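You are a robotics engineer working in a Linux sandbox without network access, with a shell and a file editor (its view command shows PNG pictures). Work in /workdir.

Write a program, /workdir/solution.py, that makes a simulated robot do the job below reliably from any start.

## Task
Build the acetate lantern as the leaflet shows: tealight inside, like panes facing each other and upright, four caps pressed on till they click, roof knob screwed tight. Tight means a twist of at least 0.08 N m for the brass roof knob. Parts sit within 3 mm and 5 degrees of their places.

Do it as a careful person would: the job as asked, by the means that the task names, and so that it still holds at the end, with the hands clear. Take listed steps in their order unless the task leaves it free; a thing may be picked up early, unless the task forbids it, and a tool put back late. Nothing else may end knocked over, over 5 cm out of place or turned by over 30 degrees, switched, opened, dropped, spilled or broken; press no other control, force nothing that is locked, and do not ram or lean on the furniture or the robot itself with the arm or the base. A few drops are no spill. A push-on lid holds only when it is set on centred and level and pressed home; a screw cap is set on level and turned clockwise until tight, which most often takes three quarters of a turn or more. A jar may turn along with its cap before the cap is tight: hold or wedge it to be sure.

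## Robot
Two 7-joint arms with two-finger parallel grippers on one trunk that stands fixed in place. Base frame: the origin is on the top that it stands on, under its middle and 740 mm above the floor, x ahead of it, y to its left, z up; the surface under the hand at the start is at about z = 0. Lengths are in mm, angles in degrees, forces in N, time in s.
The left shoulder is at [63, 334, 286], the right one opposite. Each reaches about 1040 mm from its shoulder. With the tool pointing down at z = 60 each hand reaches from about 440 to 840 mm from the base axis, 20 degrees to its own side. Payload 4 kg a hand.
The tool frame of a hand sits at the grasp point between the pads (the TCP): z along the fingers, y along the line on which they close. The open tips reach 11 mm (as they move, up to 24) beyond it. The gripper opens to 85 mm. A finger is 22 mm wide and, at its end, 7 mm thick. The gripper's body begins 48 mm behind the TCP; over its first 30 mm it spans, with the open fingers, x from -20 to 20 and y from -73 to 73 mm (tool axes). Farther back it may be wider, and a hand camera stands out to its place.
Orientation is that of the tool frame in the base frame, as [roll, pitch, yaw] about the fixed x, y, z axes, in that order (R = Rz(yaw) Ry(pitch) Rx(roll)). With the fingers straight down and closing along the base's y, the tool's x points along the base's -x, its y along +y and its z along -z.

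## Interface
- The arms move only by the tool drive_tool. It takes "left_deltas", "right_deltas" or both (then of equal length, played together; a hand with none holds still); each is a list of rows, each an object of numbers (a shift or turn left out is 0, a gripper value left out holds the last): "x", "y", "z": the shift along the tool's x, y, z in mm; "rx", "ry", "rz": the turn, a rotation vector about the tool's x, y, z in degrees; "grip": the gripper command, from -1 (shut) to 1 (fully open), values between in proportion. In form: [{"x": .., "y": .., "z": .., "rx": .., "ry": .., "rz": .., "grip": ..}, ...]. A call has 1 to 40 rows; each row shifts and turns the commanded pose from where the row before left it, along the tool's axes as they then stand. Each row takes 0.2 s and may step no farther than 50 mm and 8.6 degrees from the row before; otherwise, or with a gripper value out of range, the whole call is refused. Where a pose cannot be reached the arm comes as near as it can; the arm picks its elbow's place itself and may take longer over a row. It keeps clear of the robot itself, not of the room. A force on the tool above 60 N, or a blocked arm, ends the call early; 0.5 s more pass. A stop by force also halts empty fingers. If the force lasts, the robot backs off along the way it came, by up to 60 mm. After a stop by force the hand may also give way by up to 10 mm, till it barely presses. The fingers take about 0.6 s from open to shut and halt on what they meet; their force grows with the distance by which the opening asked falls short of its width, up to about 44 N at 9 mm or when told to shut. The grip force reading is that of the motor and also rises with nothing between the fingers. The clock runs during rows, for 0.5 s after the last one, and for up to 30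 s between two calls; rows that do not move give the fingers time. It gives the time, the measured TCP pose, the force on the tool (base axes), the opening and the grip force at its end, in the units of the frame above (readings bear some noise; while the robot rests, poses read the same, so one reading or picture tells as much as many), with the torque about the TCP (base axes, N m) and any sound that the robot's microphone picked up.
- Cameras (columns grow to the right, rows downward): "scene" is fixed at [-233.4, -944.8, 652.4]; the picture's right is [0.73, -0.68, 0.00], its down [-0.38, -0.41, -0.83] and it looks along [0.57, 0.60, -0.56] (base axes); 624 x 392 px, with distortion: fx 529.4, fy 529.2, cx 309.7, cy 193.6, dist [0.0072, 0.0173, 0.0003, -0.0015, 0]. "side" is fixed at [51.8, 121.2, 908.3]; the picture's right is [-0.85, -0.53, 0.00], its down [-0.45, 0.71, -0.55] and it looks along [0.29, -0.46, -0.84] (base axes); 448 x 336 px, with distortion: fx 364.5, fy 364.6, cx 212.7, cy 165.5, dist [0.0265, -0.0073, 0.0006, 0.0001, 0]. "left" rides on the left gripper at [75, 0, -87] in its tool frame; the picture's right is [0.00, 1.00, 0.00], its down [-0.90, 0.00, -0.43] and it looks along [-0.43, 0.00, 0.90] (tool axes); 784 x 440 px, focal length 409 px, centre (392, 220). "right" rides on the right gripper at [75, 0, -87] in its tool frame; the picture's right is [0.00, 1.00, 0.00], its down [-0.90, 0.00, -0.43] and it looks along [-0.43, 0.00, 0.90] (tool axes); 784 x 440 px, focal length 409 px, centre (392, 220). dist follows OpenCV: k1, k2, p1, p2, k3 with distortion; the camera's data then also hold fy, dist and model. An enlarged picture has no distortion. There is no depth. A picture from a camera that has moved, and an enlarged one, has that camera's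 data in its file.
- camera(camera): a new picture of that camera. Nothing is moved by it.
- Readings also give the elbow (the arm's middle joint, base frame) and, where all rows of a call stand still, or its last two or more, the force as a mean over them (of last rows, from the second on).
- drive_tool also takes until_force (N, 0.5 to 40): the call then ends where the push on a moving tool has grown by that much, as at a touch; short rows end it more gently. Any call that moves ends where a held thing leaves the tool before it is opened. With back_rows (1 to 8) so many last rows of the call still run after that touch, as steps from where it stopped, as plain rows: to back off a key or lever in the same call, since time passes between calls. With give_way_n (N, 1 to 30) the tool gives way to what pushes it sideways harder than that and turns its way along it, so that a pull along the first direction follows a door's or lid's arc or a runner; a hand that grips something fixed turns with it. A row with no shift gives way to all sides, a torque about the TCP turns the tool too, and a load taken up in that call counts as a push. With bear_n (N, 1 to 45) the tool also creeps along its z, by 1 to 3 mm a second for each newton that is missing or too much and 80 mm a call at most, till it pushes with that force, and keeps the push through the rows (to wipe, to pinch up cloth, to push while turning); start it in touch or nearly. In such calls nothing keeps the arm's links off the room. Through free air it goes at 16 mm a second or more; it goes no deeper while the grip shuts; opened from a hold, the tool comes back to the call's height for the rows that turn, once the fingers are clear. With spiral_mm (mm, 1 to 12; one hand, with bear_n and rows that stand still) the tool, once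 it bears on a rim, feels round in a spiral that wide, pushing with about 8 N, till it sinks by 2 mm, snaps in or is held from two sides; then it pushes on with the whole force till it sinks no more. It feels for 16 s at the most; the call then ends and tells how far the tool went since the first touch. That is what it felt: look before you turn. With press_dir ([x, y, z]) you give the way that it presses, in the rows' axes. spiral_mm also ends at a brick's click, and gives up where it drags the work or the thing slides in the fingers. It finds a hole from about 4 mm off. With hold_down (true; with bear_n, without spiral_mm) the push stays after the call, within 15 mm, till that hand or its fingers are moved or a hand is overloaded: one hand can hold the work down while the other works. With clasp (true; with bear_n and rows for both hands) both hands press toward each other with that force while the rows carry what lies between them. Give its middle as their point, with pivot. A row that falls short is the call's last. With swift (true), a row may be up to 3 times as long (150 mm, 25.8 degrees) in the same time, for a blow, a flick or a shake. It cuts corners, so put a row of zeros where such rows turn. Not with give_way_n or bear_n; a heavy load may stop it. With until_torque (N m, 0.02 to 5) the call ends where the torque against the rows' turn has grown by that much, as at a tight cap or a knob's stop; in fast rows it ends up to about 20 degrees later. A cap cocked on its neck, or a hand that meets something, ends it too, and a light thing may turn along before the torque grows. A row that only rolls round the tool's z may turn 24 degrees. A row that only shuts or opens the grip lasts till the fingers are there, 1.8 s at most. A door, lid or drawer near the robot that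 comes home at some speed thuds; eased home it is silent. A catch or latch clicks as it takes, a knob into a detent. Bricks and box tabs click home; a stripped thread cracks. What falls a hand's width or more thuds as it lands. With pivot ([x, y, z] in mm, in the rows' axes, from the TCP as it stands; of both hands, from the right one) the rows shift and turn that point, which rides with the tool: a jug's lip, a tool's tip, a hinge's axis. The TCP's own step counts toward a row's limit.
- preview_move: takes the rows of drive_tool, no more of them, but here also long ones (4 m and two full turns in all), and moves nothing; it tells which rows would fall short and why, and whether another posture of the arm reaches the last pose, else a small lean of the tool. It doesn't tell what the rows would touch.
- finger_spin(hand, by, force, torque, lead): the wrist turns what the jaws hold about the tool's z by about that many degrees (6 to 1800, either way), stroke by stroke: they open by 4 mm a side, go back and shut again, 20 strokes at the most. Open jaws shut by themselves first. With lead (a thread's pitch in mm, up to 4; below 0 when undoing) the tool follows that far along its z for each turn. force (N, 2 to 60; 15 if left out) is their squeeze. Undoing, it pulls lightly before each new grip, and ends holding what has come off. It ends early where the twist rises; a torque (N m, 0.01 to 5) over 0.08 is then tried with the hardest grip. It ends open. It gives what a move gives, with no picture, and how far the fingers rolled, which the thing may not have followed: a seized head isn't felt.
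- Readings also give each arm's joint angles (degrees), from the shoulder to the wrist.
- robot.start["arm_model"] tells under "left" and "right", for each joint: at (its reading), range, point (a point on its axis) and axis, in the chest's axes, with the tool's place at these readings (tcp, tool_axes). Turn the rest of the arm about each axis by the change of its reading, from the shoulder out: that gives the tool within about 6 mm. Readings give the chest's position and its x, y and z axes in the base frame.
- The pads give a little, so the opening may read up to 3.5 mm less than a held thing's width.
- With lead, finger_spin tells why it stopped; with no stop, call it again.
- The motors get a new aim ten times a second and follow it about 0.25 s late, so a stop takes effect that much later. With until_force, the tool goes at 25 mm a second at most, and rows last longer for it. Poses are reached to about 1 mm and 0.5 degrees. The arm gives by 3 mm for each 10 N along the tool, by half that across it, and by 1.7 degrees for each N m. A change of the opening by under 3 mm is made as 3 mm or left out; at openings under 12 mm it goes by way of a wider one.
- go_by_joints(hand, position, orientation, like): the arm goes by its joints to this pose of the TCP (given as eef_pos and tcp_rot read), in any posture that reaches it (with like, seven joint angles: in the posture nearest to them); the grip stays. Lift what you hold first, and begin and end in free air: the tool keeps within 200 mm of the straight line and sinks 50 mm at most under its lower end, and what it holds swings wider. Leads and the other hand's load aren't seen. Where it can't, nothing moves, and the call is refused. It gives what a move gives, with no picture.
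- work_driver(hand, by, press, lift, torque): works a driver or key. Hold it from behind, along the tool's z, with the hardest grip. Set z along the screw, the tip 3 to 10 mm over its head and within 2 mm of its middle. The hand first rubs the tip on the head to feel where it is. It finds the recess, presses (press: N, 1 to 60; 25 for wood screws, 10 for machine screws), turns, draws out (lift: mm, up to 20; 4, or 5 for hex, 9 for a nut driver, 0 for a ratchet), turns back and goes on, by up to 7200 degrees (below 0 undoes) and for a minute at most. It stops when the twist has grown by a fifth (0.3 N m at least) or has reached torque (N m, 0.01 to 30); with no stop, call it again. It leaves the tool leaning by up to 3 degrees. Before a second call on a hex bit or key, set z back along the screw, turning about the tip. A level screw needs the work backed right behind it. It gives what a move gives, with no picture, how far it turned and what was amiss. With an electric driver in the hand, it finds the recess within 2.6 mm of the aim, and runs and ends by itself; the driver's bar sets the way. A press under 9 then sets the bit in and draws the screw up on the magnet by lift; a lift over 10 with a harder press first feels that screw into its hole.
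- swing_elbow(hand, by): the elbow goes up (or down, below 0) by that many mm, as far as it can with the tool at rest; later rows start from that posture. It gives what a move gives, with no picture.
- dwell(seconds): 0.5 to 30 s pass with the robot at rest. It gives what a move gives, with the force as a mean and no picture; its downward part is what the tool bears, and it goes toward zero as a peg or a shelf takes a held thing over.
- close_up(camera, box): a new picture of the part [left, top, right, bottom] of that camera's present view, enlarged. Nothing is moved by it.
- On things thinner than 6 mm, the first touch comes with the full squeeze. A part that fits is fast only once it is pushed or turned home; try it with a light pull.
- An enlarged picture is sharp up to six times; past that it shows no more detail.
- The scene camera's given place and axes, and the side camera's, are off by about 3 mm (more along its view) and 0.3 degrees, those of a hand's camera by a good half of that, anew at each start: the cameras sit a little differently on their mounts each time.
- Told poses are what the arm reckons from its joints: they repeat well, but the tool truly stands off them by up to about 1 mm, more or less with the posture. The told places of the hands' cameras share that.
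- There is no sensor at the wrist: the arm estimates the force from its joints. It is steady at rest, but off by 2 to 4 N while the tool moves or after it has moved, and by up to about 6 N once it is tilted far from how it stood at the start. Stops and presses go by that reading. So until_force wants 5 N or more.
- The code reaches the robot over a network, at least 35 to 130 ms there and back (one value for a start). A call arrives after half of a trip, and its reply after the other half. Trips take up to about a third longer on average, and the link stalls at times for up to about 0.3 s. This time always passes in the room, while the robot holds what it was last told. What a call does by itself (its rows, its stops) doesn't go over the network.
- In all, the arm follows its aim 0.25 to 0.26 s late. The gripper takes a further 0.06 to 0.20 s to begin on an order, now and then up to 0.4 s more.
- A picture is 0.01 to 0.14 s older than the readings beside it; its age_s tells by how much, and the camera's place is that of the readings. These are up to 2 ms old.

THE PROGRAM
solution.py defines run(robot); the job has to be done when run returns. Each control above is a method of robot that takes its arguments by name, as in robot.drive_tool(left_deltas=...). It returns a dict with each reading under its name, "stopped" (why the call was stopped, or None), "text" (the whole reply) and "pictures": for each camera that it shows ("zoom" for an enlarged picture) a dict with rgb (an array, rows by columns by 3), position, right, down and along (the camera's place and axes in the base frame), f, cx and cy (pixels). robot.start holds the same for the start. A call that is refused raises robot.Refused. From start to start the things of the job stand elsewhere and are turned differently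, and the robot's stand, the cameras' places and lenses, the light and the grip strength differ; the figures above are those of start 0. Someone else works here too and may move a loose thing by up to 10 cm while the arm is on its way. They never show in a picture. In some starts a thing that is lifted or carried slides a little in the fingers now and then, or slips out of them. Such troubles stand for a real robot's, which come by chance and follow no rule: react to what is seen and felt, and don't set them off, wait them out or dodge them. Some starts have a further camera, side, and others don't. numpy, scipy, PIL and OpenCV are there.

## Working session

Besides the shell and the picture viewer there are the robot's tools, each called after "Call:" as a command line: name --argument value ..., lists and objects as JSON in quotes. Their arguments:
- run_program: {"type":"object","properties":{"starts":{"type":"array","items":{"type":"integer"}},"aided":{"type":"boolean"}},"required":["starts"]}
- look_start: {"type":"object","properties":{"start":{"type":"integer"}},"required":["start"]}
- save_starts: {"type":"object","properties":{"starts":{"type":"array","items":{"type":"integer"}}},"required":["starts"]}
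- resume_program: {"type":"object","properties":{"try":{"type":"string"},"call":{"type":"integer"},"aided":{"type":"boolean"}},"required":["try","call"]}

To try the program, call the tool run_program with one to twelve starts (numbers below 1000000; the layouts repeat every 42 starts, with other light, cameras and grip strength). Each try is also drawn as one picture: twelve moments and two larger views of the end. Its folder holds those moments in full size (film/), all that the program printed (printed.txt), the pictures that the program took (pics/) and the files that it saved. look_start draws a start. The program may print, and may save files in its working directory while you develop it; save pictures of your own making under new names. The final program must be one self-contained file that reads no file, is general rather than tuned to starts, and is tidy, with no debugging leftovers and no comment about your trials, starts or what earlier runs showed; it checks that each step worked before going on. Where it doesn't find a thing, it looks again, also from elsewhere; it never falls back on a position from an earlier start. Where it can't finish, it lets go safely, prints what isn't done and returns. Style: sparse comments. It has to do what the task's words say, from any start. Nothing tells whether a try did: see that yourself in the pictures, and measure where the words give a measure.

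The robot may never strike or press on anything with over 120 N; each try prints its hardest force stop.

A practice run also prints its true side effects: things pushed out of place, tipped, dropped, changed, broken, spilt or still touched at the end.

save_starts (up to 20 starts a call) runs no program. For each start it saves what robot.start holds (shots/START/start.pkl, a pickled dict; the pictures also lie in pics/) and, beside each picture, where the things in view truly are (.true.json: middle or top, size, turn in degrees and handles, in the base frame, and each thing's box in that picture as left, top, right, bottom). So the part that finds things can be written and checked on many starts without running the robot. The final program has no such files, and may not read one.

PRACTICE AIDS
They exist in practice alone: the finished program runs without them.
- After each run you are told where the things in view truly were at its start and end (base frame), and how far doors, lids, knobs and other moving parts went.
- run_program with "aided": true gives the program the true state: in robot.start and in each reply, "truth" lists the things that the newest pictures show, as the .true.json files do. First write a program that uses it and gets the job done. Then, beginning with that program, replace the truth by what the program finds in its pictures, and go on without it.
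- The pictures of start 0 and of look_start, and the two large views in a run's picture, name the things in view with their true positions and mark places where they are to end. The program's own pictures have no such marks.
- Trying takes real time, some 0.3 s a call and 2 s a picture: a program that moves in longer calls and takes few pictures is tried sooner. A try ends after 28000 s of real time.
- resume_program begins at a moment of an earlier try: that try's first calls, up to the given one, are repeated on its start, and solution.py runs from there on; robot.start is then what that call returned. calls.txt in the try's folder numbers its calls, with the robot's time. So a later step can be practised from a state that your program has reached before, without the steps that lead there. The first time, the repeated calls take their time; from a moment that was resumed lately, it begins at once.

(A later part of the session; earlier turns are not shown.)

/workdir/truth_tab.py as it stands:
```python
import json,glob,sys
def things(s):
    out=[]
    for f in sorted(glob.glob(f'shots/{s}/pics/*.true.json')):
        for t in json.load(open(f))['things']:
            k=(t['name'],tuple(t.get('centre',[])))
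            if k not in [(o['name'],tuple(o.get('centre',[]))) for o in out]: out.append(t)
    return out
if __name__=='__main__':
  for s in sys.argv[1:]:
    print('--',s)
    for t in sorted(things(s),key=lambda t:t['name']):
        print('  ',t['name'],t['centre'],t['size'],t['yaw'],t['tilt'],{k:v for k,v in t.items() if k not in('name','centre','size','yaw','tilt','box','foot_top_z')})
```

Call:
run_program --starts '[0]'

```text
start 0: the program ran to its end; ended at 4 s after 6 calls; force stops 0; side effects: none; picture: runs/005_start0/film.png
truly, at the start (base frame, mm): lantern base middle [311.0, -371.0, 17.0], turned -95.0 degrees; lantern post middle [177.0, -250.0, 72.0], turned -91.0 degrees; lantern post middle [223.0, -250.0, 72.0], turned -91.0 degrees; lantern post middle [269.0, -251.0, 72.0], turned -91.0 degrees; lantern post middle [315.0, -251.0, 72.0], turned -91.0 degrees; battery tealight middle [308.0, 1.0, 18.0], turned 151.0 degrees; green lantern pane middle [280.0, -515.0, 55.0], turned -89.0 degrees; green lantern pane middle [184.0, -517.0, 55.0], turned -89.0 degrees; red lantern pane middle [232.0, -516.0, 55.0], turned -89.0 degrees; red lantern pane middle [328.0, -515.0, 55.0], turned -89.0 degrees; lantern top frame middle [467.0, -413.0, 5.0], turned -88.0 degrees; copper lantern roof middle [480.0, -3.0, 31.0], turned -105.0 degrees; gold post cap middle [317.0, -653.0, 9.0], turned -7.0 degrees; gold post cap middle [432.0, -629.0, 9.0], turned -112.0 degrees; gold post cap middle [404.0, -541.0, 9.0], turned 169.0 degrees; gold post cap middle [184.0, -334.0, 9.0], turned -127.0 degrees
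truly, at the end (base frame, mm): lantern base middle [311.0, -371.0, 17.0], turned -95.0 degrees; lantern post middle [177.0, -250.0, 72.0], turned -91.0 degrees; lantern post middle [223.0, -250.0, 72.0], turned -91.0 degrees; lantern post middle [269.0, -251.0, 72.0], turned -91.0 degrees; lantern post middle [315.0, -251.0, 72.0], turned -91.0 degrees; battery tealight middle [308.0, 1.0, 18.0], turned 151.0 degrees; green lantern pane middle [280.0, -515.0, 55.0], turned -89.0 degrees; green lantern pane middle [184.0, -517.0, 55.0], turned -89.0 degrees; red lantern pane middle [232.0, -516.0, 55.0], turned -89.0 degrees; red lantern pane middle [328.0, -515.0, 55.0], turned -89.0 degrees; lantern top frame middle [467.0, -413.0, 5.0], turned -88.0 degrees; copper lantern roof middle [480.0, -3.0, 31.0], turned -105.0 degrees; gold post cap middle [317.0, -653.0, 9.0], turned -7.0 degrees; gold post cap middle [432.0, -629.0, 9.0], turned -112.0 degrees; gold post cap middle [404.0, -541.0, 9.0], turned 169.0 degrees; gold post cap middle [184.0, -334.0, 9.0], turned -127.0 degrees
t: 3.4
left_eef_pos: [374.0, -41.8, 279.0]
left_tcp_rot: [180.0, 0.0, -179.9]
left_ft_force: [0.0, 0.0, 0.1]
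left_ft_torque: [0.01, 0.0, 0.01]
left_width: 85.1
left_finger_force: 0.0
left_joint angles: [37.2, 27.2, -20.0, 78.0, 9.2, 76.5, 122.5]
left_elbow: [214.9, 220.0, 661.0]
right_eef_pos: [419.7, -399.9, 300.1]
right_tcp_rot: [-179.8, 25.0, -179.9]
right_ft_force: [-2.0, -2.1, 1.4]
right_ft_torque: [0.34, -0.31, 0.06]
right_width: 85.1
right_finger_force: 0.0
right_joint angles: [-38.4, -6.8, -18.7, 119.4, -14.5, 44.0, -152.1]
right_elbow: [16.1, -301.9, 703.0]
chest position: [0.0, 0.1, 285.7]
chest axes: [[1.0, 0.0, 0.0], [0.0, 1.0, 0.0], [0.0, 0.0, 1.0]]
```

```bash
cd /workdir; cat > mont.py <<'E'
import sys
from PIL import Image, ImageDraw
def mont(files,cols,out,scale=1.0):
    ims=[Image.open(f).convert('RGB') for f in files]
    w=int(max(i.width for i in ims)*scale);h=int(max(i.height for i in ims)*scale)
    rows=(len(ims)+cols-1)//cols
    W=Image.new('RGB',(w*cols,h*rows))
    for k,i in enumerate(ims):
        i=i.resize((int(i.width*scale),int(i.height*scale)),Image.LANCZOS)
        ImageDraw.Draw(i).text((3,3),'/'.join(files[k].split('/')[-3::2]),fill=(255,255,0))
        W.paste(i,(w*(k%cols),h*(k//cols)))
    W.save(out)
if __name__=='__main__':
    mont(sys.argv[3:],int(sys.argv[1]),'/tmp/m.png',float(sys.argv[2]))
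E
python3 -c "
from PIL import Image
import glob
fs=sorted(glob.glob('runs/005_start0/pics/*zoom.png'))
W=Image.new('RGB',(784*2,440*2))
for i,f in enumerate(fs): W.paste(Image.open(f),(784*(i%2),440*(i//2)))
W.rotate(180).save('/tmp/m.png')
"; ls runs/005_start0/pics
```

```text
000_left.json
000_left.png
000_right.json
000_right.png
000_scene.json
000_scene.png
000_side.json
000_side.png
002_right.json
002_right.png
003_zoom.json
003_zoom.png
004_zoom.json
004_zoom.png
005_zoom.json
005_zoom.png
006_zoom.json
006_zoom.png
```

View /workdir/runs/005_start0/pics/002_right.png

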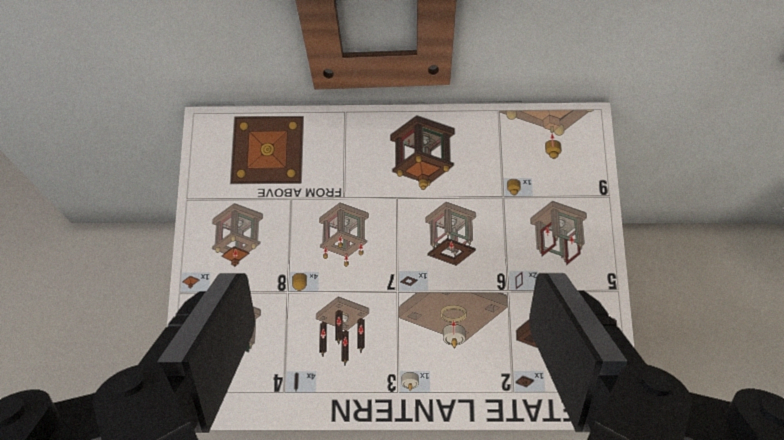

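```bash
cd /workdir; cat > solution.py <<'E'
import numpy as np, cv2
from scipy.spatial.transform import Rotation as Rot
def run(robot):
    r = robot.go_by_joints(hand='right', position=[420,-400,300], orientation=[180,25,180])
    for box in ([175,100,395,200],[395,100,615,200],[175,195,395,295],[395,195,615,295]):
        r = robot.close_up(camera='right', box=box)
    r = robot.go_by_joints(hand='right', position=[450,-400,340], orientation=[180,40,180])
    r = robot.camera(camera='right')
    for box in ([155,130,395,270],[395,130,635,270]):
        r = robot.close_up(camera='right', box=box)
E
```

```text
(no output)
```

Call:
run_program --starts '[0]'

```text
start 0: the program ran to its end; ended at 6 s after 9 calls; force stops 0; side effects: none; picture: runs/006_start0/film.png
truly, at the start (base frame, mm): lantern base middle [311.0, -371.0, 17.0], turned -95.0 degrees; lantern post middle [177.0, -250.0, 72.0], turned -91.0 degrees; lantern post middle [223.0, -250.0, 72.0], turned -91.0 degrees; lantern post middle [269.0, -251.0, 72.0], turned -91.0 degrees; lantern post middle [315.0, -251.0, 72.0], turned -91.0 degrees; battery tealight middle [308.0, 1.0, 18.0], turned 151.0 degrees; green lantern pane middle [280.0, -515.0, 55.0], turned -89.0 degrees; green lantern pane middle [184.0, -517.0, 55.0], turned -89.0 degrees; red lantern pane middle [232.0, -516.0, 55.0], turned -89.0 degrees; red lantern pane middle [328.0, -515.0, 55.0], turned -89.0 degrees; lantern top frame middle [467.0, -413.0, 5.0], turned -88.0 degrees; copper lantern roof middle [480.0, -3.0, 31.0], turned -105.0 degrees; gold post cap middle [317.0, -653.0, 9.0], turned -7.0 degrees; gold post cap middle [432.0, -629.0, 9.0], turned -112.0 degrees; gold post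 cap middle [404.0, -541.0, 9.0], turned 169.0 degrees; gold post cap middle [184.0, -334.0, 9.0], turned -127.0 degrees
truly, at the end (base frame, mm): lantern base middle [311.0, -371.0, 17.0], turned -95.0 degrees; lantern post middle [177.0, -250.0, 72.0], turned -91.0 degrees; lantern post middle [223.0, -250.0, 72.0], turned -91.0 degrees; lantern post middle [269.0, -251.0, 72.0], turned -91.0 degrees; lantern post middle [315.0, -251.0, 72.0], turned -91.0 degrees; battery tealight middle [308.0, 1.0, 18.0], turned 151.0 degrees; green lantern pane middle [280.0, -515.0, 55.0], turned -89.0 degrees; green lantern pane middle [184.0, -517.0, 55.0], turned -89.0 degrees; red lantern pane middle [232.0, -516.0, 55.0], turned -89.0 degrees; red lantern pane middle [328.0, -515.0, 55.0], turned -89.0 degrees; lantern top frame middle [467.0, -413.0, 5.0], turned -88.0 degrees; copper lantern roof middle [480.0, -3.0, 31.0], turned -105.0 degrees; gold post cap middle [317.0, -653.0, 9.0], turned -7.0 degrees; gold post cap middle [432.0, -629.0, 9.0], turned -112.0 degrees; gold post cap middle [404.0, -541.0, 9.0], turned 169.0 degrees; gold post cap middle [184.0, -334.0, 9.0], turned -127.0 degrees
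```

```bash
cd /workdir; python3 -c "
from PIL import Image
import glob
fs=sorted(glob.glob('runs/006_start0/pics/*zoom.png'))
W=Image.new('RGB',(784*2,1200))
ys=[0,0,360,360,740,740]
for i,f in enumerate(fs): W.paste(Image.open(f),(784*(i%2),ys[i]))
W.rotate(180).save('/tmp/m.png')
"
```

```text
(no output)
```

View /tmp/m.png

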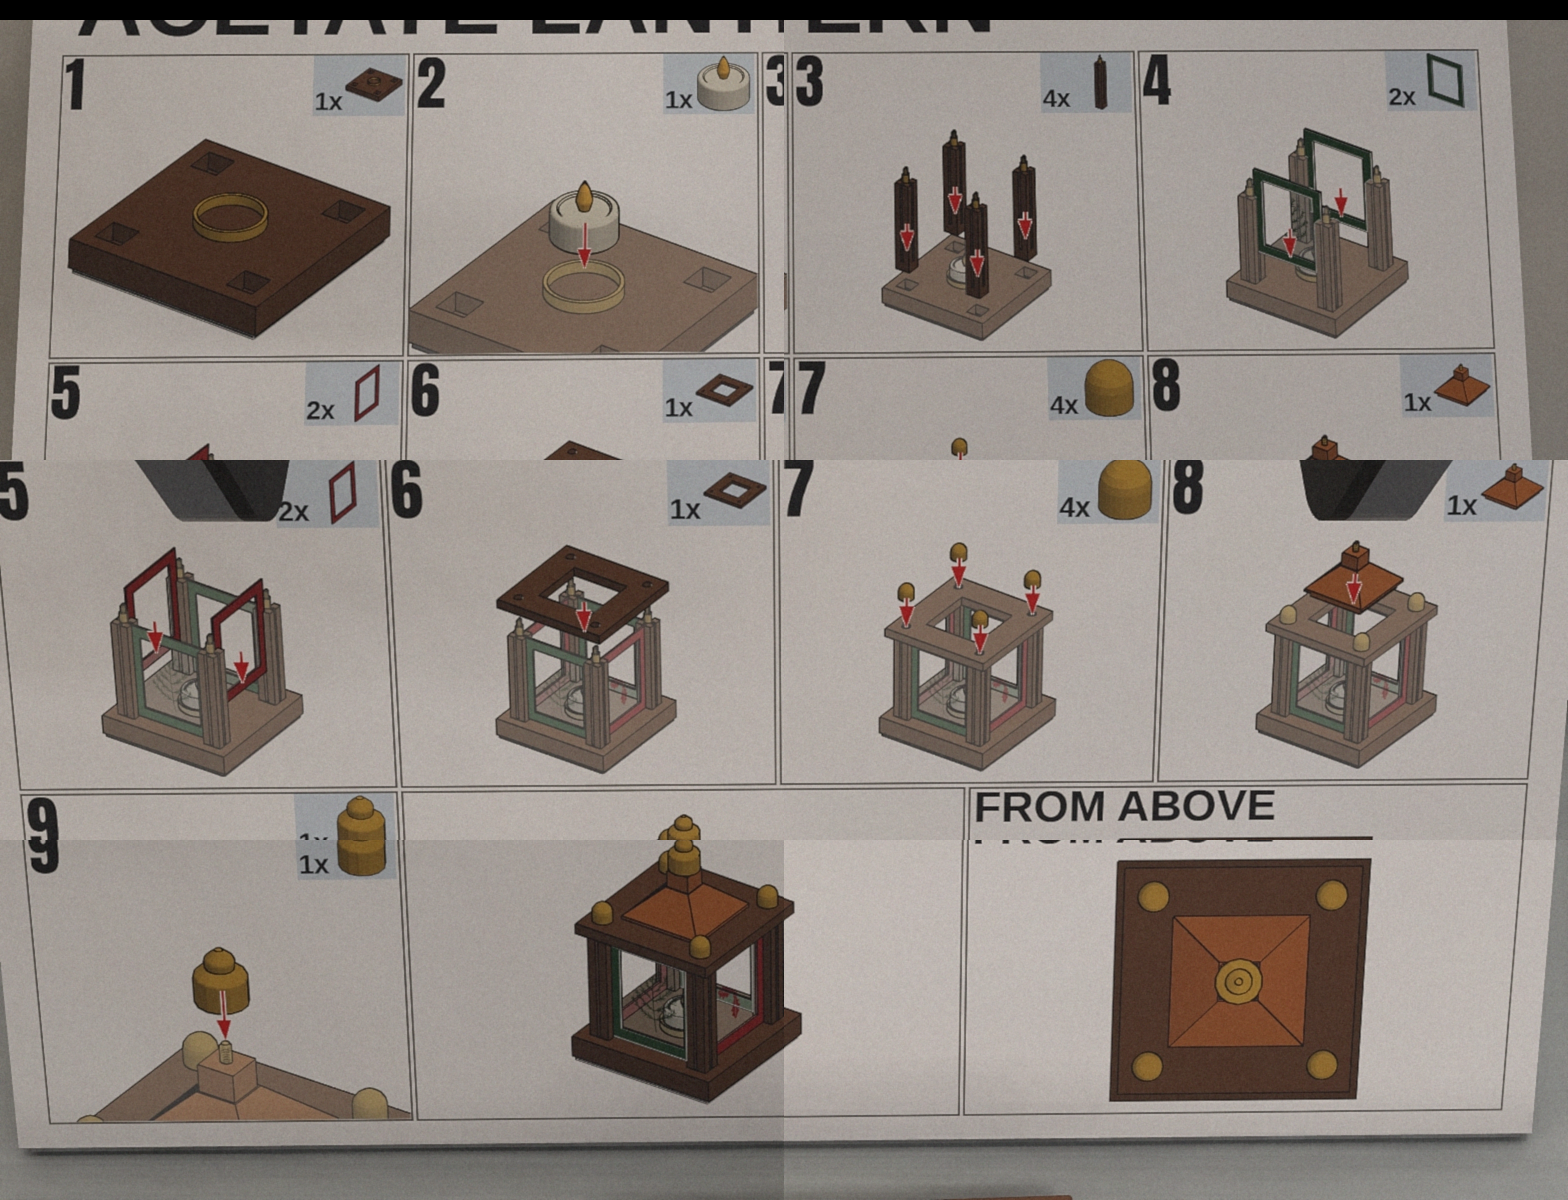

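```bash
cd /workdir; cat > plot_layouts.py <<'E'
from truth_tab import things
import numpy as np, cv2, pickle
W=np.full((7*230,6*310,3),255,np.uint8)
col={'lantern base':(40,60,120),'lantern post':(0,0,0),'battery tealight':(200,150,0),'green lantern pane':(0,160,0),'red lantern pane':(0,0,230),'lantern top frame':(80,120,200),'copper lantern roof':(0,120,255),'gold post cap':(0,180,200)}
for s in range(42):
    ox,oy=(s%6)*310+155,(s//6)*230+205
    P=lambda x,y:(int(ox-y*0.19),int(oy-x*0.3))
    P=lambda x,y:(int(ox-y*0.2),int(oy-x*0.2)-30)
    T=things(s)
    cv2.putText(W,f'{s} n={len(T)}',(ox-150,oy-185),0,0.5,(0,0,0))
    cv2.rectangle(W,(ox-155,oy-205),(ox+155,oy+25),(180,180,180))
    for y in(330,-330): cv2.circle(W,P(60,y),9,(128,128,128),-1)
    cv2.circle(W,P(0,0),8,(60,60,60),-1)
    d=pickle.load(open(f'shots/{s}/start.pkl','rb'))
    for h in('left','right'): cv2.drawMarker(W,P(*d[h+'_eef_pos'][:2]),(255,0,255),0,8)
    for t in T:
        c=np.array(t['centre'][:2]);a=np.radians(t['yaw']);R=np.array([[np.cos(a),-np.sin(a)],[np.sin(a),np.cos(a)]])
        pts=[P(*(c+R@np.array([i*t['size'][0]/2,j*t['size'][1]/2]))) for i,j in((1,1),(1,-1),(-1,-1),(-1,1))]
        cv2.polylines(W,[np.array(pts)],True,col.get(t['name'],(255,0,0)),1,cv2.LINE_AA)
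        if t['name'] not in col: print(s,t)
cv2.imwrite('/tmp/m.png',W)
E
python3 plot_layouts.py; python3 -c "
from truth_tab import things
import pickle
for s in range(44):
    T=things(s); d=pickle.load(open(f'shots/{s}/start.pkl','rb'))
    b=[t for t in T if t['name']=='lantern base']
    print(s,len(T),[(t['centre'],t['yaw']) for t in b],d['left_eef_pos'],d['right_eef_pos'],d['left_tcp_rot'][2],d['chest position'],list(d['pictures']), set(tuple(t['size']) for t in T if 'pane' in t['name'] or 'post' in t['name']))
" | cut -c1-220
```

```text
17 {'name': 'brass roof knob', 'centre': [399.0, -85.0, 15.0], 'size': [26.0, 26.0, 30.0], 'yaw': 109.0, 'tilt': 0, 'foot_top_z': [0.0, 30.0], 'box': [316, 137, 349, 172]}
0 16 [([311.0, -371.0, 17.0], -95.0)] [374.0, -41.8, 279.1] [210.9, -781.2, 278.0] -179.9 [0.0, 0.1, 285.7] ['scene', 'right', 'left', 'side'] {(17.0, 17.0, 17.0), (85.0, 2.0, 101.0), (18.0, 18.0, 133.0)}
1 16 [([274.0, 7.0, 17.0], -85.0)] [451.3, 88.8, 281.6] [350.7, -297.4, 348.0] 180.0 [-0.1, 0.0, 285.8] ['scene', 'right', 'left', 'side'] {(17.0, 17.0, 17.0), (85.0, 2.0, 101.0), (18.0, 18.0, 133.0)}
2 16 [([222.0, 88.0, 17.0], -60.0)] [479.1, 256.2, 278.7] [444.6, -116.2, 286.2] -180.0 [-0.1, 0.0, 285.7] ['scene', 'right', 'left', 'side'] {(17.0, 17.0, 17.0), (85.0, 2.0, 101.0), (18.0, 18.0, 133.0)}
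3 16 [([132.0, 53.0, 17.0], 91.0)] [541.6, 42.8, 285.8] [467.7, -402.1, 327.6] -180.0 [-0.0, 0.0, 285.8] ['scene', 'right', 'left', 'side'] {(17.0, 17.0, 17.0), (85.0, 2.0, 101.0), (18.0, 18.0, 133.0)}
4 16 [([248.0, 4.0, 17.0], 164.0)] [369.8, 69.5, 350.5] [447.2, -309.1, 246.2] 179.9 [-0.0, 0.1, 285.8] ['scene', 'right', 'left', 'side'] {(17.0, 17.0, 17.0), (85.0, 2.0, 101.0), (18.0, 18.0, 133.0)}
5 16 [([179.0, -14.0, 17.0], -115.0)] [543.0, -21.3, 289.5] [425.5, -460.7, 260.6] -179.9 [-0.0, 0.2, 286.0] ['scene', 'right', 'left', 'side'] {(17.0, 17.0, 17.0), (85.0, 2.0, 101.0), (18.0, 18.0, 133.0)}
6 16 [([187.0, 68.0, 17.0], 76.0)] [434.0, 151.4, 350.3] [472.8, -268.4, 311.8] -179.9 [-0.1, 0.1, 285.8] ['scene', 'right', 'left', 'side'] {(17.0, 17.0, 17.0), (85.0, 2.0, 101.0), (18.0, 18.0, 133.0)}
7 16 [([303.0, -340.0, 17.0], -91.0)] [543.0, -14.1, 279.7] [168.7, -662.2, 310.7] -179.9 [0.2, -0.0, 286.0] ['scene', 'right', 'left', 'side'] {(17.0, 17.0, 17.0), (85.0, 2.0, 101.0), (18.0, 18.0, 133.0)}
8 16 [([239.0, -410.0, 17.0], -15.0)] [543.6, -1.6, 295.1] [209.1, -781.8, 299.1] -180.0 [-0.1, 0.0, 285.8] ['scene', 'right', 'left', 'side'] {(17.0, 17.0, 17.0), (85.0, 2.0, 101.0), (18.0, 18.0, 133.0)}
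9 16 [([296.0, -5.0, 17.0], -92.0)] [541.5, 46.1, 345.3] [507.5, -478.1, 287.0] 180.0 [0.0, 0.0, 285.8] ['scene', 'right', 'left', 'side'] {(17.0, 17.0, 17.0), (85.0, 2.0, 101.0), (18.0, 18.0, 133.0)}
10 16 [([232.0, -10.0, 17.0], -134.0)] [450.6, 92.1, 268.6] [477.1, -354.7, 246.1] 180.0 [-0.0, -0.1, 285.9] ['scene', 'right', 'left', 'side'] {(17.0, 17.0, 17.0), (85.0, 2.0, 101.0), (18.0, 18.0, 133.0)}
11 16 [([276.0, -406.0, 17.0], 43.0)] [376.2, -11.6, 276.3] [207.6, -781.2, 300.0] -180.0 [0.0, -0.1, 285.9] ['scene', 'right', 'left', 'side'] {(17.0, 17.0, 17.0), (85.0, 2.0, 101.0), (18.0, 18.0, 133.0)}
12 16 [([284.0, 8.0, 17.0], -90.0)] [542.2, 37.2, 341.8] [413.0, -353.6, 316.4] -180.0 [-0.2, -0.0, 285.7] ['scene', 'right', 'left', 'side'] {(17.0, 17.0, 17.0), (85.0, 2.0, 101.0), (18.0, 18.0, 133.0)}
13 16 [([218.0, -57.0, 17.0], 10.0)] [453.2, -76.8, 354.9] [396.8, -485.2, 301.2] 180.0 [0.2, 0.1, 285.9] ['scene', 'right', 'left', 'side'] {(17.0, 17.0, 17.0), (85.0, 2.0, 101.0), (18.0, 18.0, 133.0)}
14 16 [([270.0, -381.0, 17.0], 92.0)] [539.2, -66.8, 321.3] [209.6, -781.4, 308.3] 180.0 [0.0, 0.1, 285.7] ['scene', 'right', 'left', 'side'] {(17.0, 17.0, 17.0), (85.0, 2.0, 101.0), (18.0, 18.0, 133.0)}
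15 16 [([321.0, -7.0, 17.0], -88.0)] [539.7, 66.8, 344.2] [462.7, -286.5, 300.2] 180.0 [0.0, -0.3, 285.8] ['scene', 'right', 'left', 'side'] {(17.0, 17.0, 17.0), (85.0, 2.0, 101.0), (18.0, 18.0, 133.0)}
16 16 [([296.0, -8.0, 17.0], -81.0)] [542.9, 26.2, 311.8] [520.0, -483.6, 280.2] -180.0 [-0.0, 0.1, 285.8] ['scene', 'right', 'left', 'side'] {(17.0, 17.0, 17.0), (85.0, 2.0, 101.0), (18.0, 18.0, 133.0)}
17 16 [([239.0, -400.0, 17.0], -151.0)] [374.2, -37.0, 255.3] [345.8, -519.6, 354.6] -180.0 [-0.1, 0.0, 285.6] ['scene', 'right', 'left', 'side'] {(17.0, 17.0, 17.0), (85.0, 2.0, 101.0), (18.0, 18.0, 133.0)}
18 16 [([266.0, -403.0, 17.0], -150.0)] [452.2, -83.5, 328.1] [387.9, -582.8, 310.0] 180.0 [-0.1, -0.1, 285.8] ['scene', 'right', 'left', 'side'] {(17.0, 17.0, 17.0), (85.0, 2.0, 101.0), (18.0, 18.0, 133.0)}
19 16 [([200.0, 2.0, 17.0], -83.0)] [541.4, 46.2, 308.6] [439.0, -321.2, 261.3] -180.0 [0.1, 0.1, 285.9] ['scene', 'right', 'left', 'side'] {(17.0, 17.0, 17.0), (85.0, 2.0, 101.0), (18.0, 18.0, 133.0)}
20 16 [([246.0, -404.0, 17.0], 130.0)] [541.6, -47.4, 345.4] [167.8, -662.5, 319.4] -180.0 [-0.2, 0.0, 285.8] ['scene', 'right', 'left', 'side'] {(17.0, 17.0, 17.0), (85.0, 2.0, 101.0), (18.0, 18.0, 133.0)}
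21 16 [([297.0, -43.0, 17.0], -92.0)] [536.3, 89.1, 265.8] [464.4, -389.8, 258.0] -179.9 [0.0, -0.0, 285.7] ['scene', 'right', 'left', 'side'] {(17.0, 17.0, 17.0), (85.0, 2.0, 101.0), (18.0, 18.0, 133.0)}
22 16 [([173.0, 17.0, 17.0], -5.0)] [537.8, 80.4, 302.7] [369.2, -273.8, 324.8] -180.0 [-0.0, 0.2, 285.8] ['scene', 'right', 'left', 'side'] {(17.0, 17.0, 17.0), (85.0, 2.0, 101.0), (18.0, 18.0, 133.0)}
23 16 [([262.0, 51.0, 17.0], -91.0)] [445.0, 114.9, 314.5] [540.0, -382.6, 250.7] -180.0 [-0.0, 0.0, 285.5] ['scene', 'right', 'left', 'side'] {(17.0, 17.0, 17.0), (85.0, 2.0, 101.0), (18.0, 18.0, 133.0)}
24 16 [([293.0, -414.0, 17.0], -101.0)] [543.0, -27.3, 305.1] [208.6, -780.8, 272.5] -179.9 [0.0, 0.1, 285.7] ['scene', 'right', 'left', 'side'] {(17.0, 17.0, 17.0), (85.0, 2.0, 101.0), (18.0, 18.0, 133.0)}
25 16 [([292.0, -22.0, 17.0], -105.0)] [542.5, 28.7, 351.1] [461.8, -424.1, 276.5] -179.9 [0.1, -0.1, 285.7] ['scene', 'right', 'left', 'side'] {(17.0, 17.0, 17.0), (85.0, 2.0, 101.0), (18.0, 18.0, 133.0)}
26 16 [([240.0, -382.0, 17.0], -87.0)] [538.1, -77.4, 307.6] [414.1, -628.0, 263.2] -179.9 [0.0, 0.1, 285.7] ['scene', 'right', 'left', 'side'] {(17.0, 17.0, 17.0), (85.0, 2.0, 101.0), (18.0, 18.0, 133.0)}
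27 16 [([278.0, -4.0, 17.0], -3.0)] [538.0, 74.8, 338.8] [379.7, -388.0, 318.8] -179.9 [0.0, -0.0, 286.1] ['scene', 'right', 'left', 'side'] {(17.0, 17.0, 17.0), (85.0, 2.0, 101.0), (18.0, 18.0, 133.0)}
28 16 [([217.0, 57.0, 17.0], 165.0)] [362.8, 103.6, 350.3] [462.6, -286.1, 266.2] -180.0 [0.1, 0.1, 285.9] ['scene', 'right', 'left', 'side'] {(17.0, 17.0, 17.0), (85.0, 2.0, 101.0), (18.0, 18.0, 133.0)}
29 16 [([204.0, 49.0, 17.0], 107.0)] [363.1, 97.9, 339.0] [477.8, -258.8, 271.6] 179.9 [0.0, -0.0, 285.8] ['scene', 'right', 'left', 'side'] {(17.0, 17.0, 17.0), (85.0, 2.0, 101.0), (18.0, 18.0, 133.0)}
30 16 [([253.0, -347.0, 17.0], 80.0)] [373.3, -49.7, 352.0] [417.3, -585.2, 295.0] -179.9 [-0.1, 0.0, 285.8] ['scene', 'right', 'left', 'side'] {(17.0, 17.0, 17.0), (85.0, 2.0, 101.0), (18.0, 18.0, 133.0)}
31 16 [([305.0, -415.0, 17.0], -90.0)] [452.9, -81.3, 353.4] [207.9, -781.8, 267.6] -179.8 [-0.0, -0.0, 285.8] ['scene', 'right', 'left', 'side'] {(17.0, 17.0, 17.0), (85.0, 2.0, 101.0), (18.0, 18.0, 133.0)}
32 16 [([309.0, -402.0, 17.0], -83.0)] [372.1, -53.0, 245.2] [434.6, -615.0, 299.5] -180.0 [-0.1, -0.1, 286.0] ['scene', 'right', 'left', 'side'] {(17.0, 17.0, 17.0), (85.0, 2.0, 101.0), (18.0, 18.0, 133.0)}
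33 16 [([229.0, -418.0, 17.0], -108.0)] [372.0, -58.3, 346.8] [209.8, -781.3, 293.0] -179.9 [-0.2, 0.2, 285.9] ['scene', 'right', 'left', 'side'] {(17.0, 17.0, 17.0), (85.0, 2.0, 101.0), (18.0, 18.0, 133.0)}
34 16 [([305.0, -8.0, 17.0], -98.0)] [451.4, 88.0, 306.2] [534.3, -380.4, 249.6] -180.0 [0.0, 0.1, 285.8] ['scene', 'right', 'left', 'side'] {(17.0, 17.0, 17.0), (85.0, 2.0, 101.0), (18.0, 18.0, 133.0)}
35 16 [([244.0, 6.0, 17.0], 93.0)] [449.3, 98.4, 307.9] [532.6, -448.4, 260.8] 180.0 [0.2, -0.3, 285.7] ['scene', 'right', 'left', 'side'] {(17.0, 17.0, 17.0), (85.0, 2.0, 101.0), (18.0, 18.0, 133.0)}
36 16 [([185.0, 0.0, 17.0], -112.0)] [450.3, 91.0, 297.1] [499.4, -455.7, 339.1] 180.0 [0.0, -0.0, 286.0] ['scene', 'right', 'left', 'side'] {(17.0, 17.0, 17.0), (85.0, 2.0, 101.0), (18.0, 18.0, 133.0)}
37 16 [([269.0, -385.0, 17.0], -176.0)] [539.6, -65.1, 287.5] [208.1, -781.4, 289.4] -179.9 [0.0, 0.1, 285.9] ['scene', 'right', 'left', 'side'] {(17.0, 17.0, 17.0), (85.0, 2.0, 101.0), (18.0, 18.0, 133.0)}
38 16 [([292.0, -412.0, 17.0], -134.0)] [374.3, -36.6, 263.9] [372.6, -395.5, 326.7] 180.0 [0.2, 0.1, 285.8] ['scene', 'right', 'left', 'side'] {(17.0, 17.0, 17.0), (85.0, 2.0, 101.0), (18.0, 18.0, 133.0)}
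39 16 [([310.0, -4.0, 17.0], -3.0)] [543.4, 9.2, 289.6] [422.0, -343.1, 329.1] 180.0 [0.1, -0.1, 285.8] ['scene', 'right', 'left', 'side'] {(17.0, 17.0, 17.0), (85.0, 2.0, 101.0), (18.0, 18.0, 133.0)}
40 16 [([344.0, -85.0, 17.0], 10.0)] [540.4, -59.6, 297.3] [439.1, -611.0, 275.3] -180.0 [-0.1, 0.0, 285.8] ['scene', 'right', 'left', 'side'] {(17.0, 17.0, 17.0), (85.0, 2.0, 101.0), (18.0, 18.0, 133.0)}
41 16 [([184.0, -47.0, 17.0], -85.0)] [542.3, -36.6, 298.7] [370.9, -523.1, 331.7] -179.9 [0.0, -0.0, 285.8] ['scene', 'right', 'left', 'side'] {(17.0, 17.0, 17.0), (85.0, 2.0, 101.0), (18.0, 18.0, 133.0)}
42 16 [([311.0, -371.0, 17.0], -95.0)] [369.5, -72.5, 326.6] [468.7, -538.4, 342.3] 180.0 [0.1, -0.0, 285.9] ['scene', 'right', 'left', 'side'] {(17.0, 17.0, 17.0), (85.0, 2.0, 101.0), (18.0, 18.0, 133.0)}
43 16 [([274.0, 7.0, 17.0], -85.0)] [455.0, 60.7, 265.3] [538.0, -460.7, 291.1] -180.0 [-0.1, -0.0, 285.9] ['scene', 'right', 'left', 'side'] {(17.0, 17.0, 17.0), (85.0, 2.0, 101.0), (18.0, 18.0, 133.0)}
```

View /tmp/m.png

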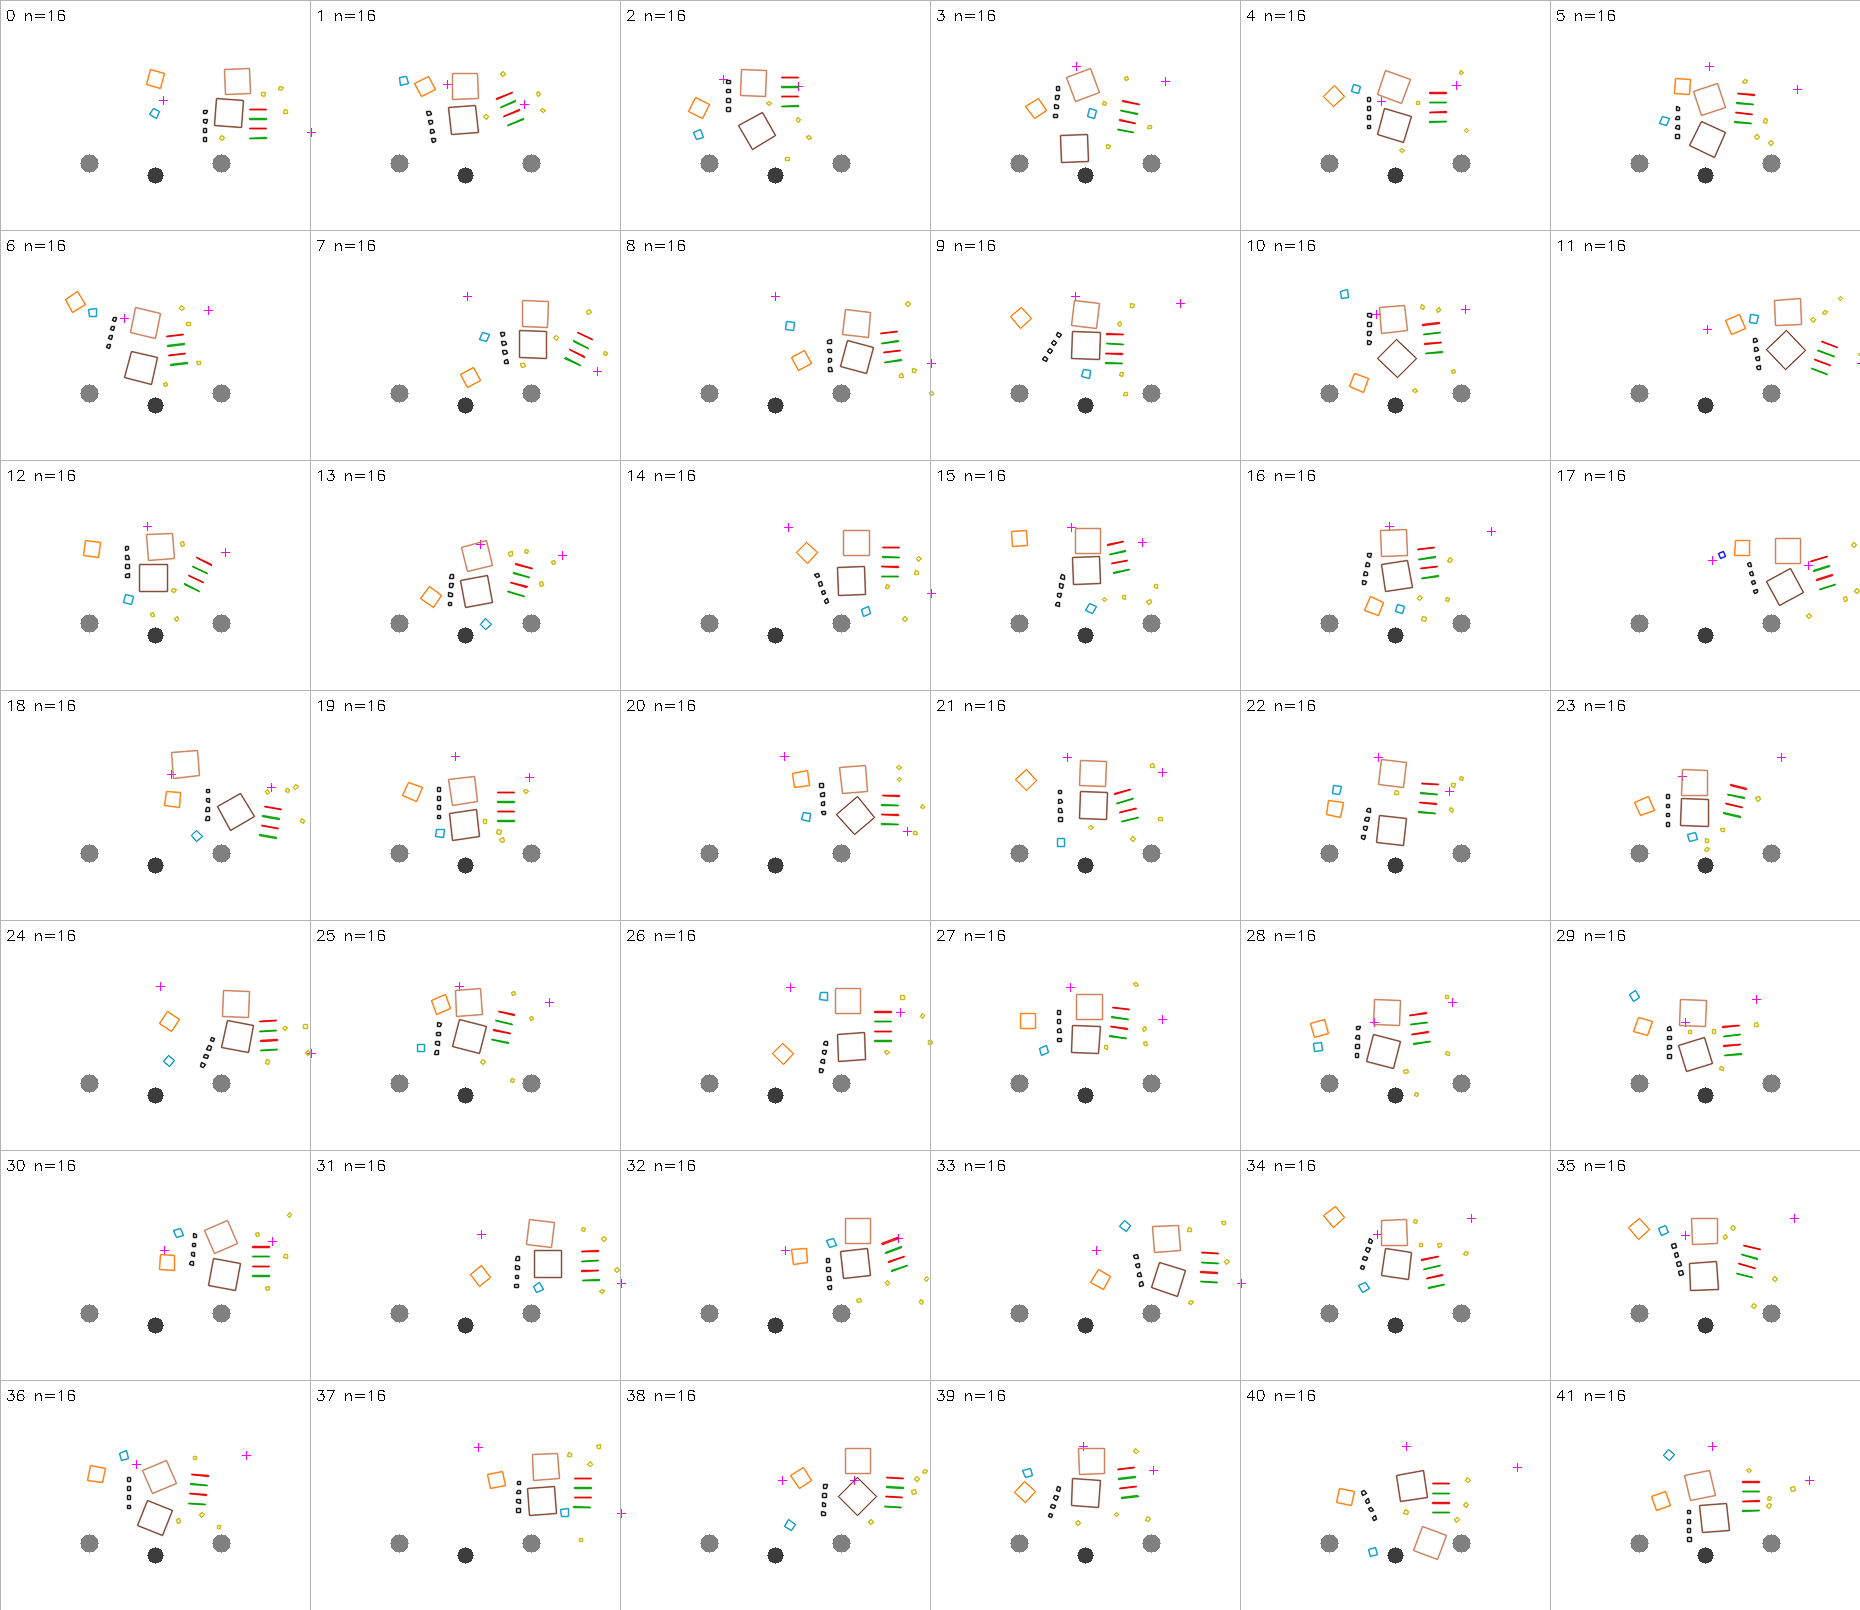

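```bash
cd /workdir; cat > solution.py <<'E'
import numpy as np, cv2, time, os
from scipy.spatial.transform import Rotation as Rot
CAM=np.array([75,0,-87.]); AL=np.array([-0.431,0,0.9023])
def view(robot,hand,target,dist,yaw,pitch=0,z=4):
    R=Rot.from_euler('xyz',[180,pitch,yaw],degrees=True).as_matrix()
    p=np.array(target)-R@(CAM+AL*dist)
    try:
        r=robot.go_by_joints(hand=hand,position=[float(v) for v in p],orientation=[180,pitch,yaw])
    except robot.Refused as e:
        print('refused',target,e); return
    w,h=392/z,220/z
    robot.close_up(camera=hand,box=[392-w,220-h,392+w,220+h])
def run(robot):
    print(os.getcwd(), os.listdir('.'))
    t=time.time()
    r=robot.drive_tool(left_deltas=[{'z':-10}])
    print(list(r), list(r['pictures']), time.time()-t); print(r['text'])
    view(robot,'left',[309,180,125],170,180,0,5)
    view(robot,'left',[309,180,70],260,90,20,2)
    view(robot,'left',[309,180,135],150,180,-25,6)
    view(robot,'left',[274,7,25],290,180,-25,1.8)
    view(robot,'left',[274,7,25],290,180,10,1.8)
    view(robot,'left',[443,-2,10],290,180,0,1.8)
    view(robot,'left',[443,200,30],220,180,20,2.2)
    view(robot,'left',[471,306,18],200,180,20,3.5)
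    view(robot,'right',[264,-252,55],300,203,15,2)
    view(robot,'right',[353,-215,100],200,113,-25,2)
    view(robot,'right',[405,-367,9],160,180,25,6)
    print(time.time()-t)
E
```

```text
(no output)
```

Call:
run_program --starts '[1]'

```text
start 1: the program ran to its end; ended at 34 s after 21 calls; force stops 0; side effects: none; picture: runs/007_start1/film.png
truly, at the start (base frame, mm): lantern base middle [274.0, 7.0, 17.0], turned -85.0 degrees; lantern post middle [173.0, 156.0, 72.0], turned -80.0 degrees; lantern post middle [219.0, 164.0, 72.0], turned -80.0 degrees; lantern post middle [264.0, 172.0, 72.0], turned -80.0 degrees; lantern post middle [309.0, 180.0, 72.0], turned -80.0 degrees; battery tealight middle [471.0, 306.0, 18.0], turned 13.0 degrees; green lantern pane middle [353.0, -215.0, 55.0], turned -67.0 degrees; green lantern pane middle [264.0, -252.0, 55.0], turned -67.0 degrees; red lantern pane middle [309.0, -233.0, 55.0], turned -67.0 degrees; red lantern pane middle [397.0, -197.0, 55.0], turned -67.0 degrees; lantern top frame middle [443.0, -2.0, 5.0], turned -89.0 degrees; copper lantern roof middle [443.0, 200.0, 31.0], turned 118.0 degrees; gold post cap middle [506.0, -191.0, 9.0], turned 129.0 degrees; gold post cap middle [405.0, -367.0, 9.0], turned -121.0 degrees; gold post cap middle [322.0, -391.0, 9.0], turned -39.0 degrees; gold post cap middle [292.0, -107.0, 9.0], turned 132.0 degrees
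truly, at the end (base frame, mm): lantern base middle [274.0, 7.0, 17.0], turned -85.0 degrees; lantern post middle [173.0, 156.0, 72.0], turned -80.0 degrees; lantern post middle [219.0, 164.0, 72.0], turned -80.0 degrees; lantern post middle [264.0, 172.0, 72.0], turned -80.0 degrees; lantern post middle [309.0, 180.0, 72.0], turned -80.0 degrees; battery tealight middle [471.0, 306.0, 18.0], turned 13.0 degrees; green lantern pane middle [353.0, -215.0, 55.0], turned -67.0 degrees; green lantern pane middle [264.0, -252.0, 55.0], turned -67.0 degrees; red lantern pane middle [309.0, -233.0, 55.0], turned -67.0 degrees; red lantern pane middle [397.0, -197.0, 55.0], turned -67.0 degrees; lantern top frame middle [443.0, -2.0, 5.0], turned -89.0 degrees; copper lantern roof middle [443.0, 200.0, 31.0], turned 118.0 degrees; gold post cap middle [506.0, -191.0, 9.0], turned 129.0 degrees; gold post cap middle [405.0, -367.0, 9.0], turned -121.0 degrees; gold post cap middle [322.0, -391.0, 9.0], turned -39.0 degrees; gold post cap middle [292.0, -107.0, 9.0], turned 132.0 degrees
/workdir/runs/007_start1 ['.link', 'solution.py', 'printed.txt', 'pics']
['stopped', 'text', 't', 'left_eef_pos', 'left_tcp_rot', 'left_ft_force', 'left_ft_torque', 'left_width', 'left_finger_force', 'left_joint angles', 'left_elbow', 'right_eef_pos', 'right_tcp_rot', 'right_ft_force', 'right_ft_torque', 'right_width', 'right_finger_force', 'right_joint angles', 'right_elbow', "left joints allow a turn about the tool's z of", 'chest position', 'chest axes', 'pictures'] [] 1.2146289348602295
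t: 0.8
left_eef_pos: [451.2, 88.8, 292.2]
left_tcp_rot: [180.0, 0.0, 179.9]
left_ft_force: [0.6, 0.7, -0.7]
left_ft_torque: [-0.3, 0.1, -0.1]
left_width: 85.2
left_finger_force: 0.1
left_joint angles: [13.5, 24.0, -27.4, 81.6, 11.1, 77.0, 138.7]
left_elbow: [226.1, 296.0, 671.0]
right_eef_pos: [350.7, -297.4, 348.0]
right_tcp_rot: [180.0, 0.0, 180.0]
right_ft_force: [0.0, 0.0, 0.0]
right_ft_torque: [0.01, 0.0, -0.01]
right_width: 85.2
right_finger_force: 0.1
right_joint angles: [110.2, -32.6, 65.0, 102.8, 29.3, 92.0, 131.9]
right_elbow: [145.1, -535.2, 643.1]
left joints allow a turn about the tool's z of: [80.0, -360.0]
chest position: [-0.1, 0.0, 285.8]
chest axes: [[1.0, 0.0, 0.0], [0.0, 1.0, 0.0], [0.0, 0.0, 1.0]]
refused [264, -252, 55] it found no way there; nothing moved
refused [405, -367, 9] it found no way there; nothing moved
49.386744022369385
```

```bash
cd /workdir; python3 mont.py 2 1 runs/007_start1/pics/*zoom.png; ls runs/007_start1/pics/*zoom.png
```

```text
runs/007_start1/pics/003_zoom.png
runs/007_start1/pics/006_zoom.png
runs/007_start1/pics/009_zoom.png
runs/007_start1/pics/011_zoom.png
runs/007_start1/pics/013_zoom.png
runs/007_start1/pics/016_zoom.png
runs/007_start1/pics/018_zoom.png
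runs/007_start1/pics/020_zoom.png
runs/007_start1/pics/024_zoom.png
```

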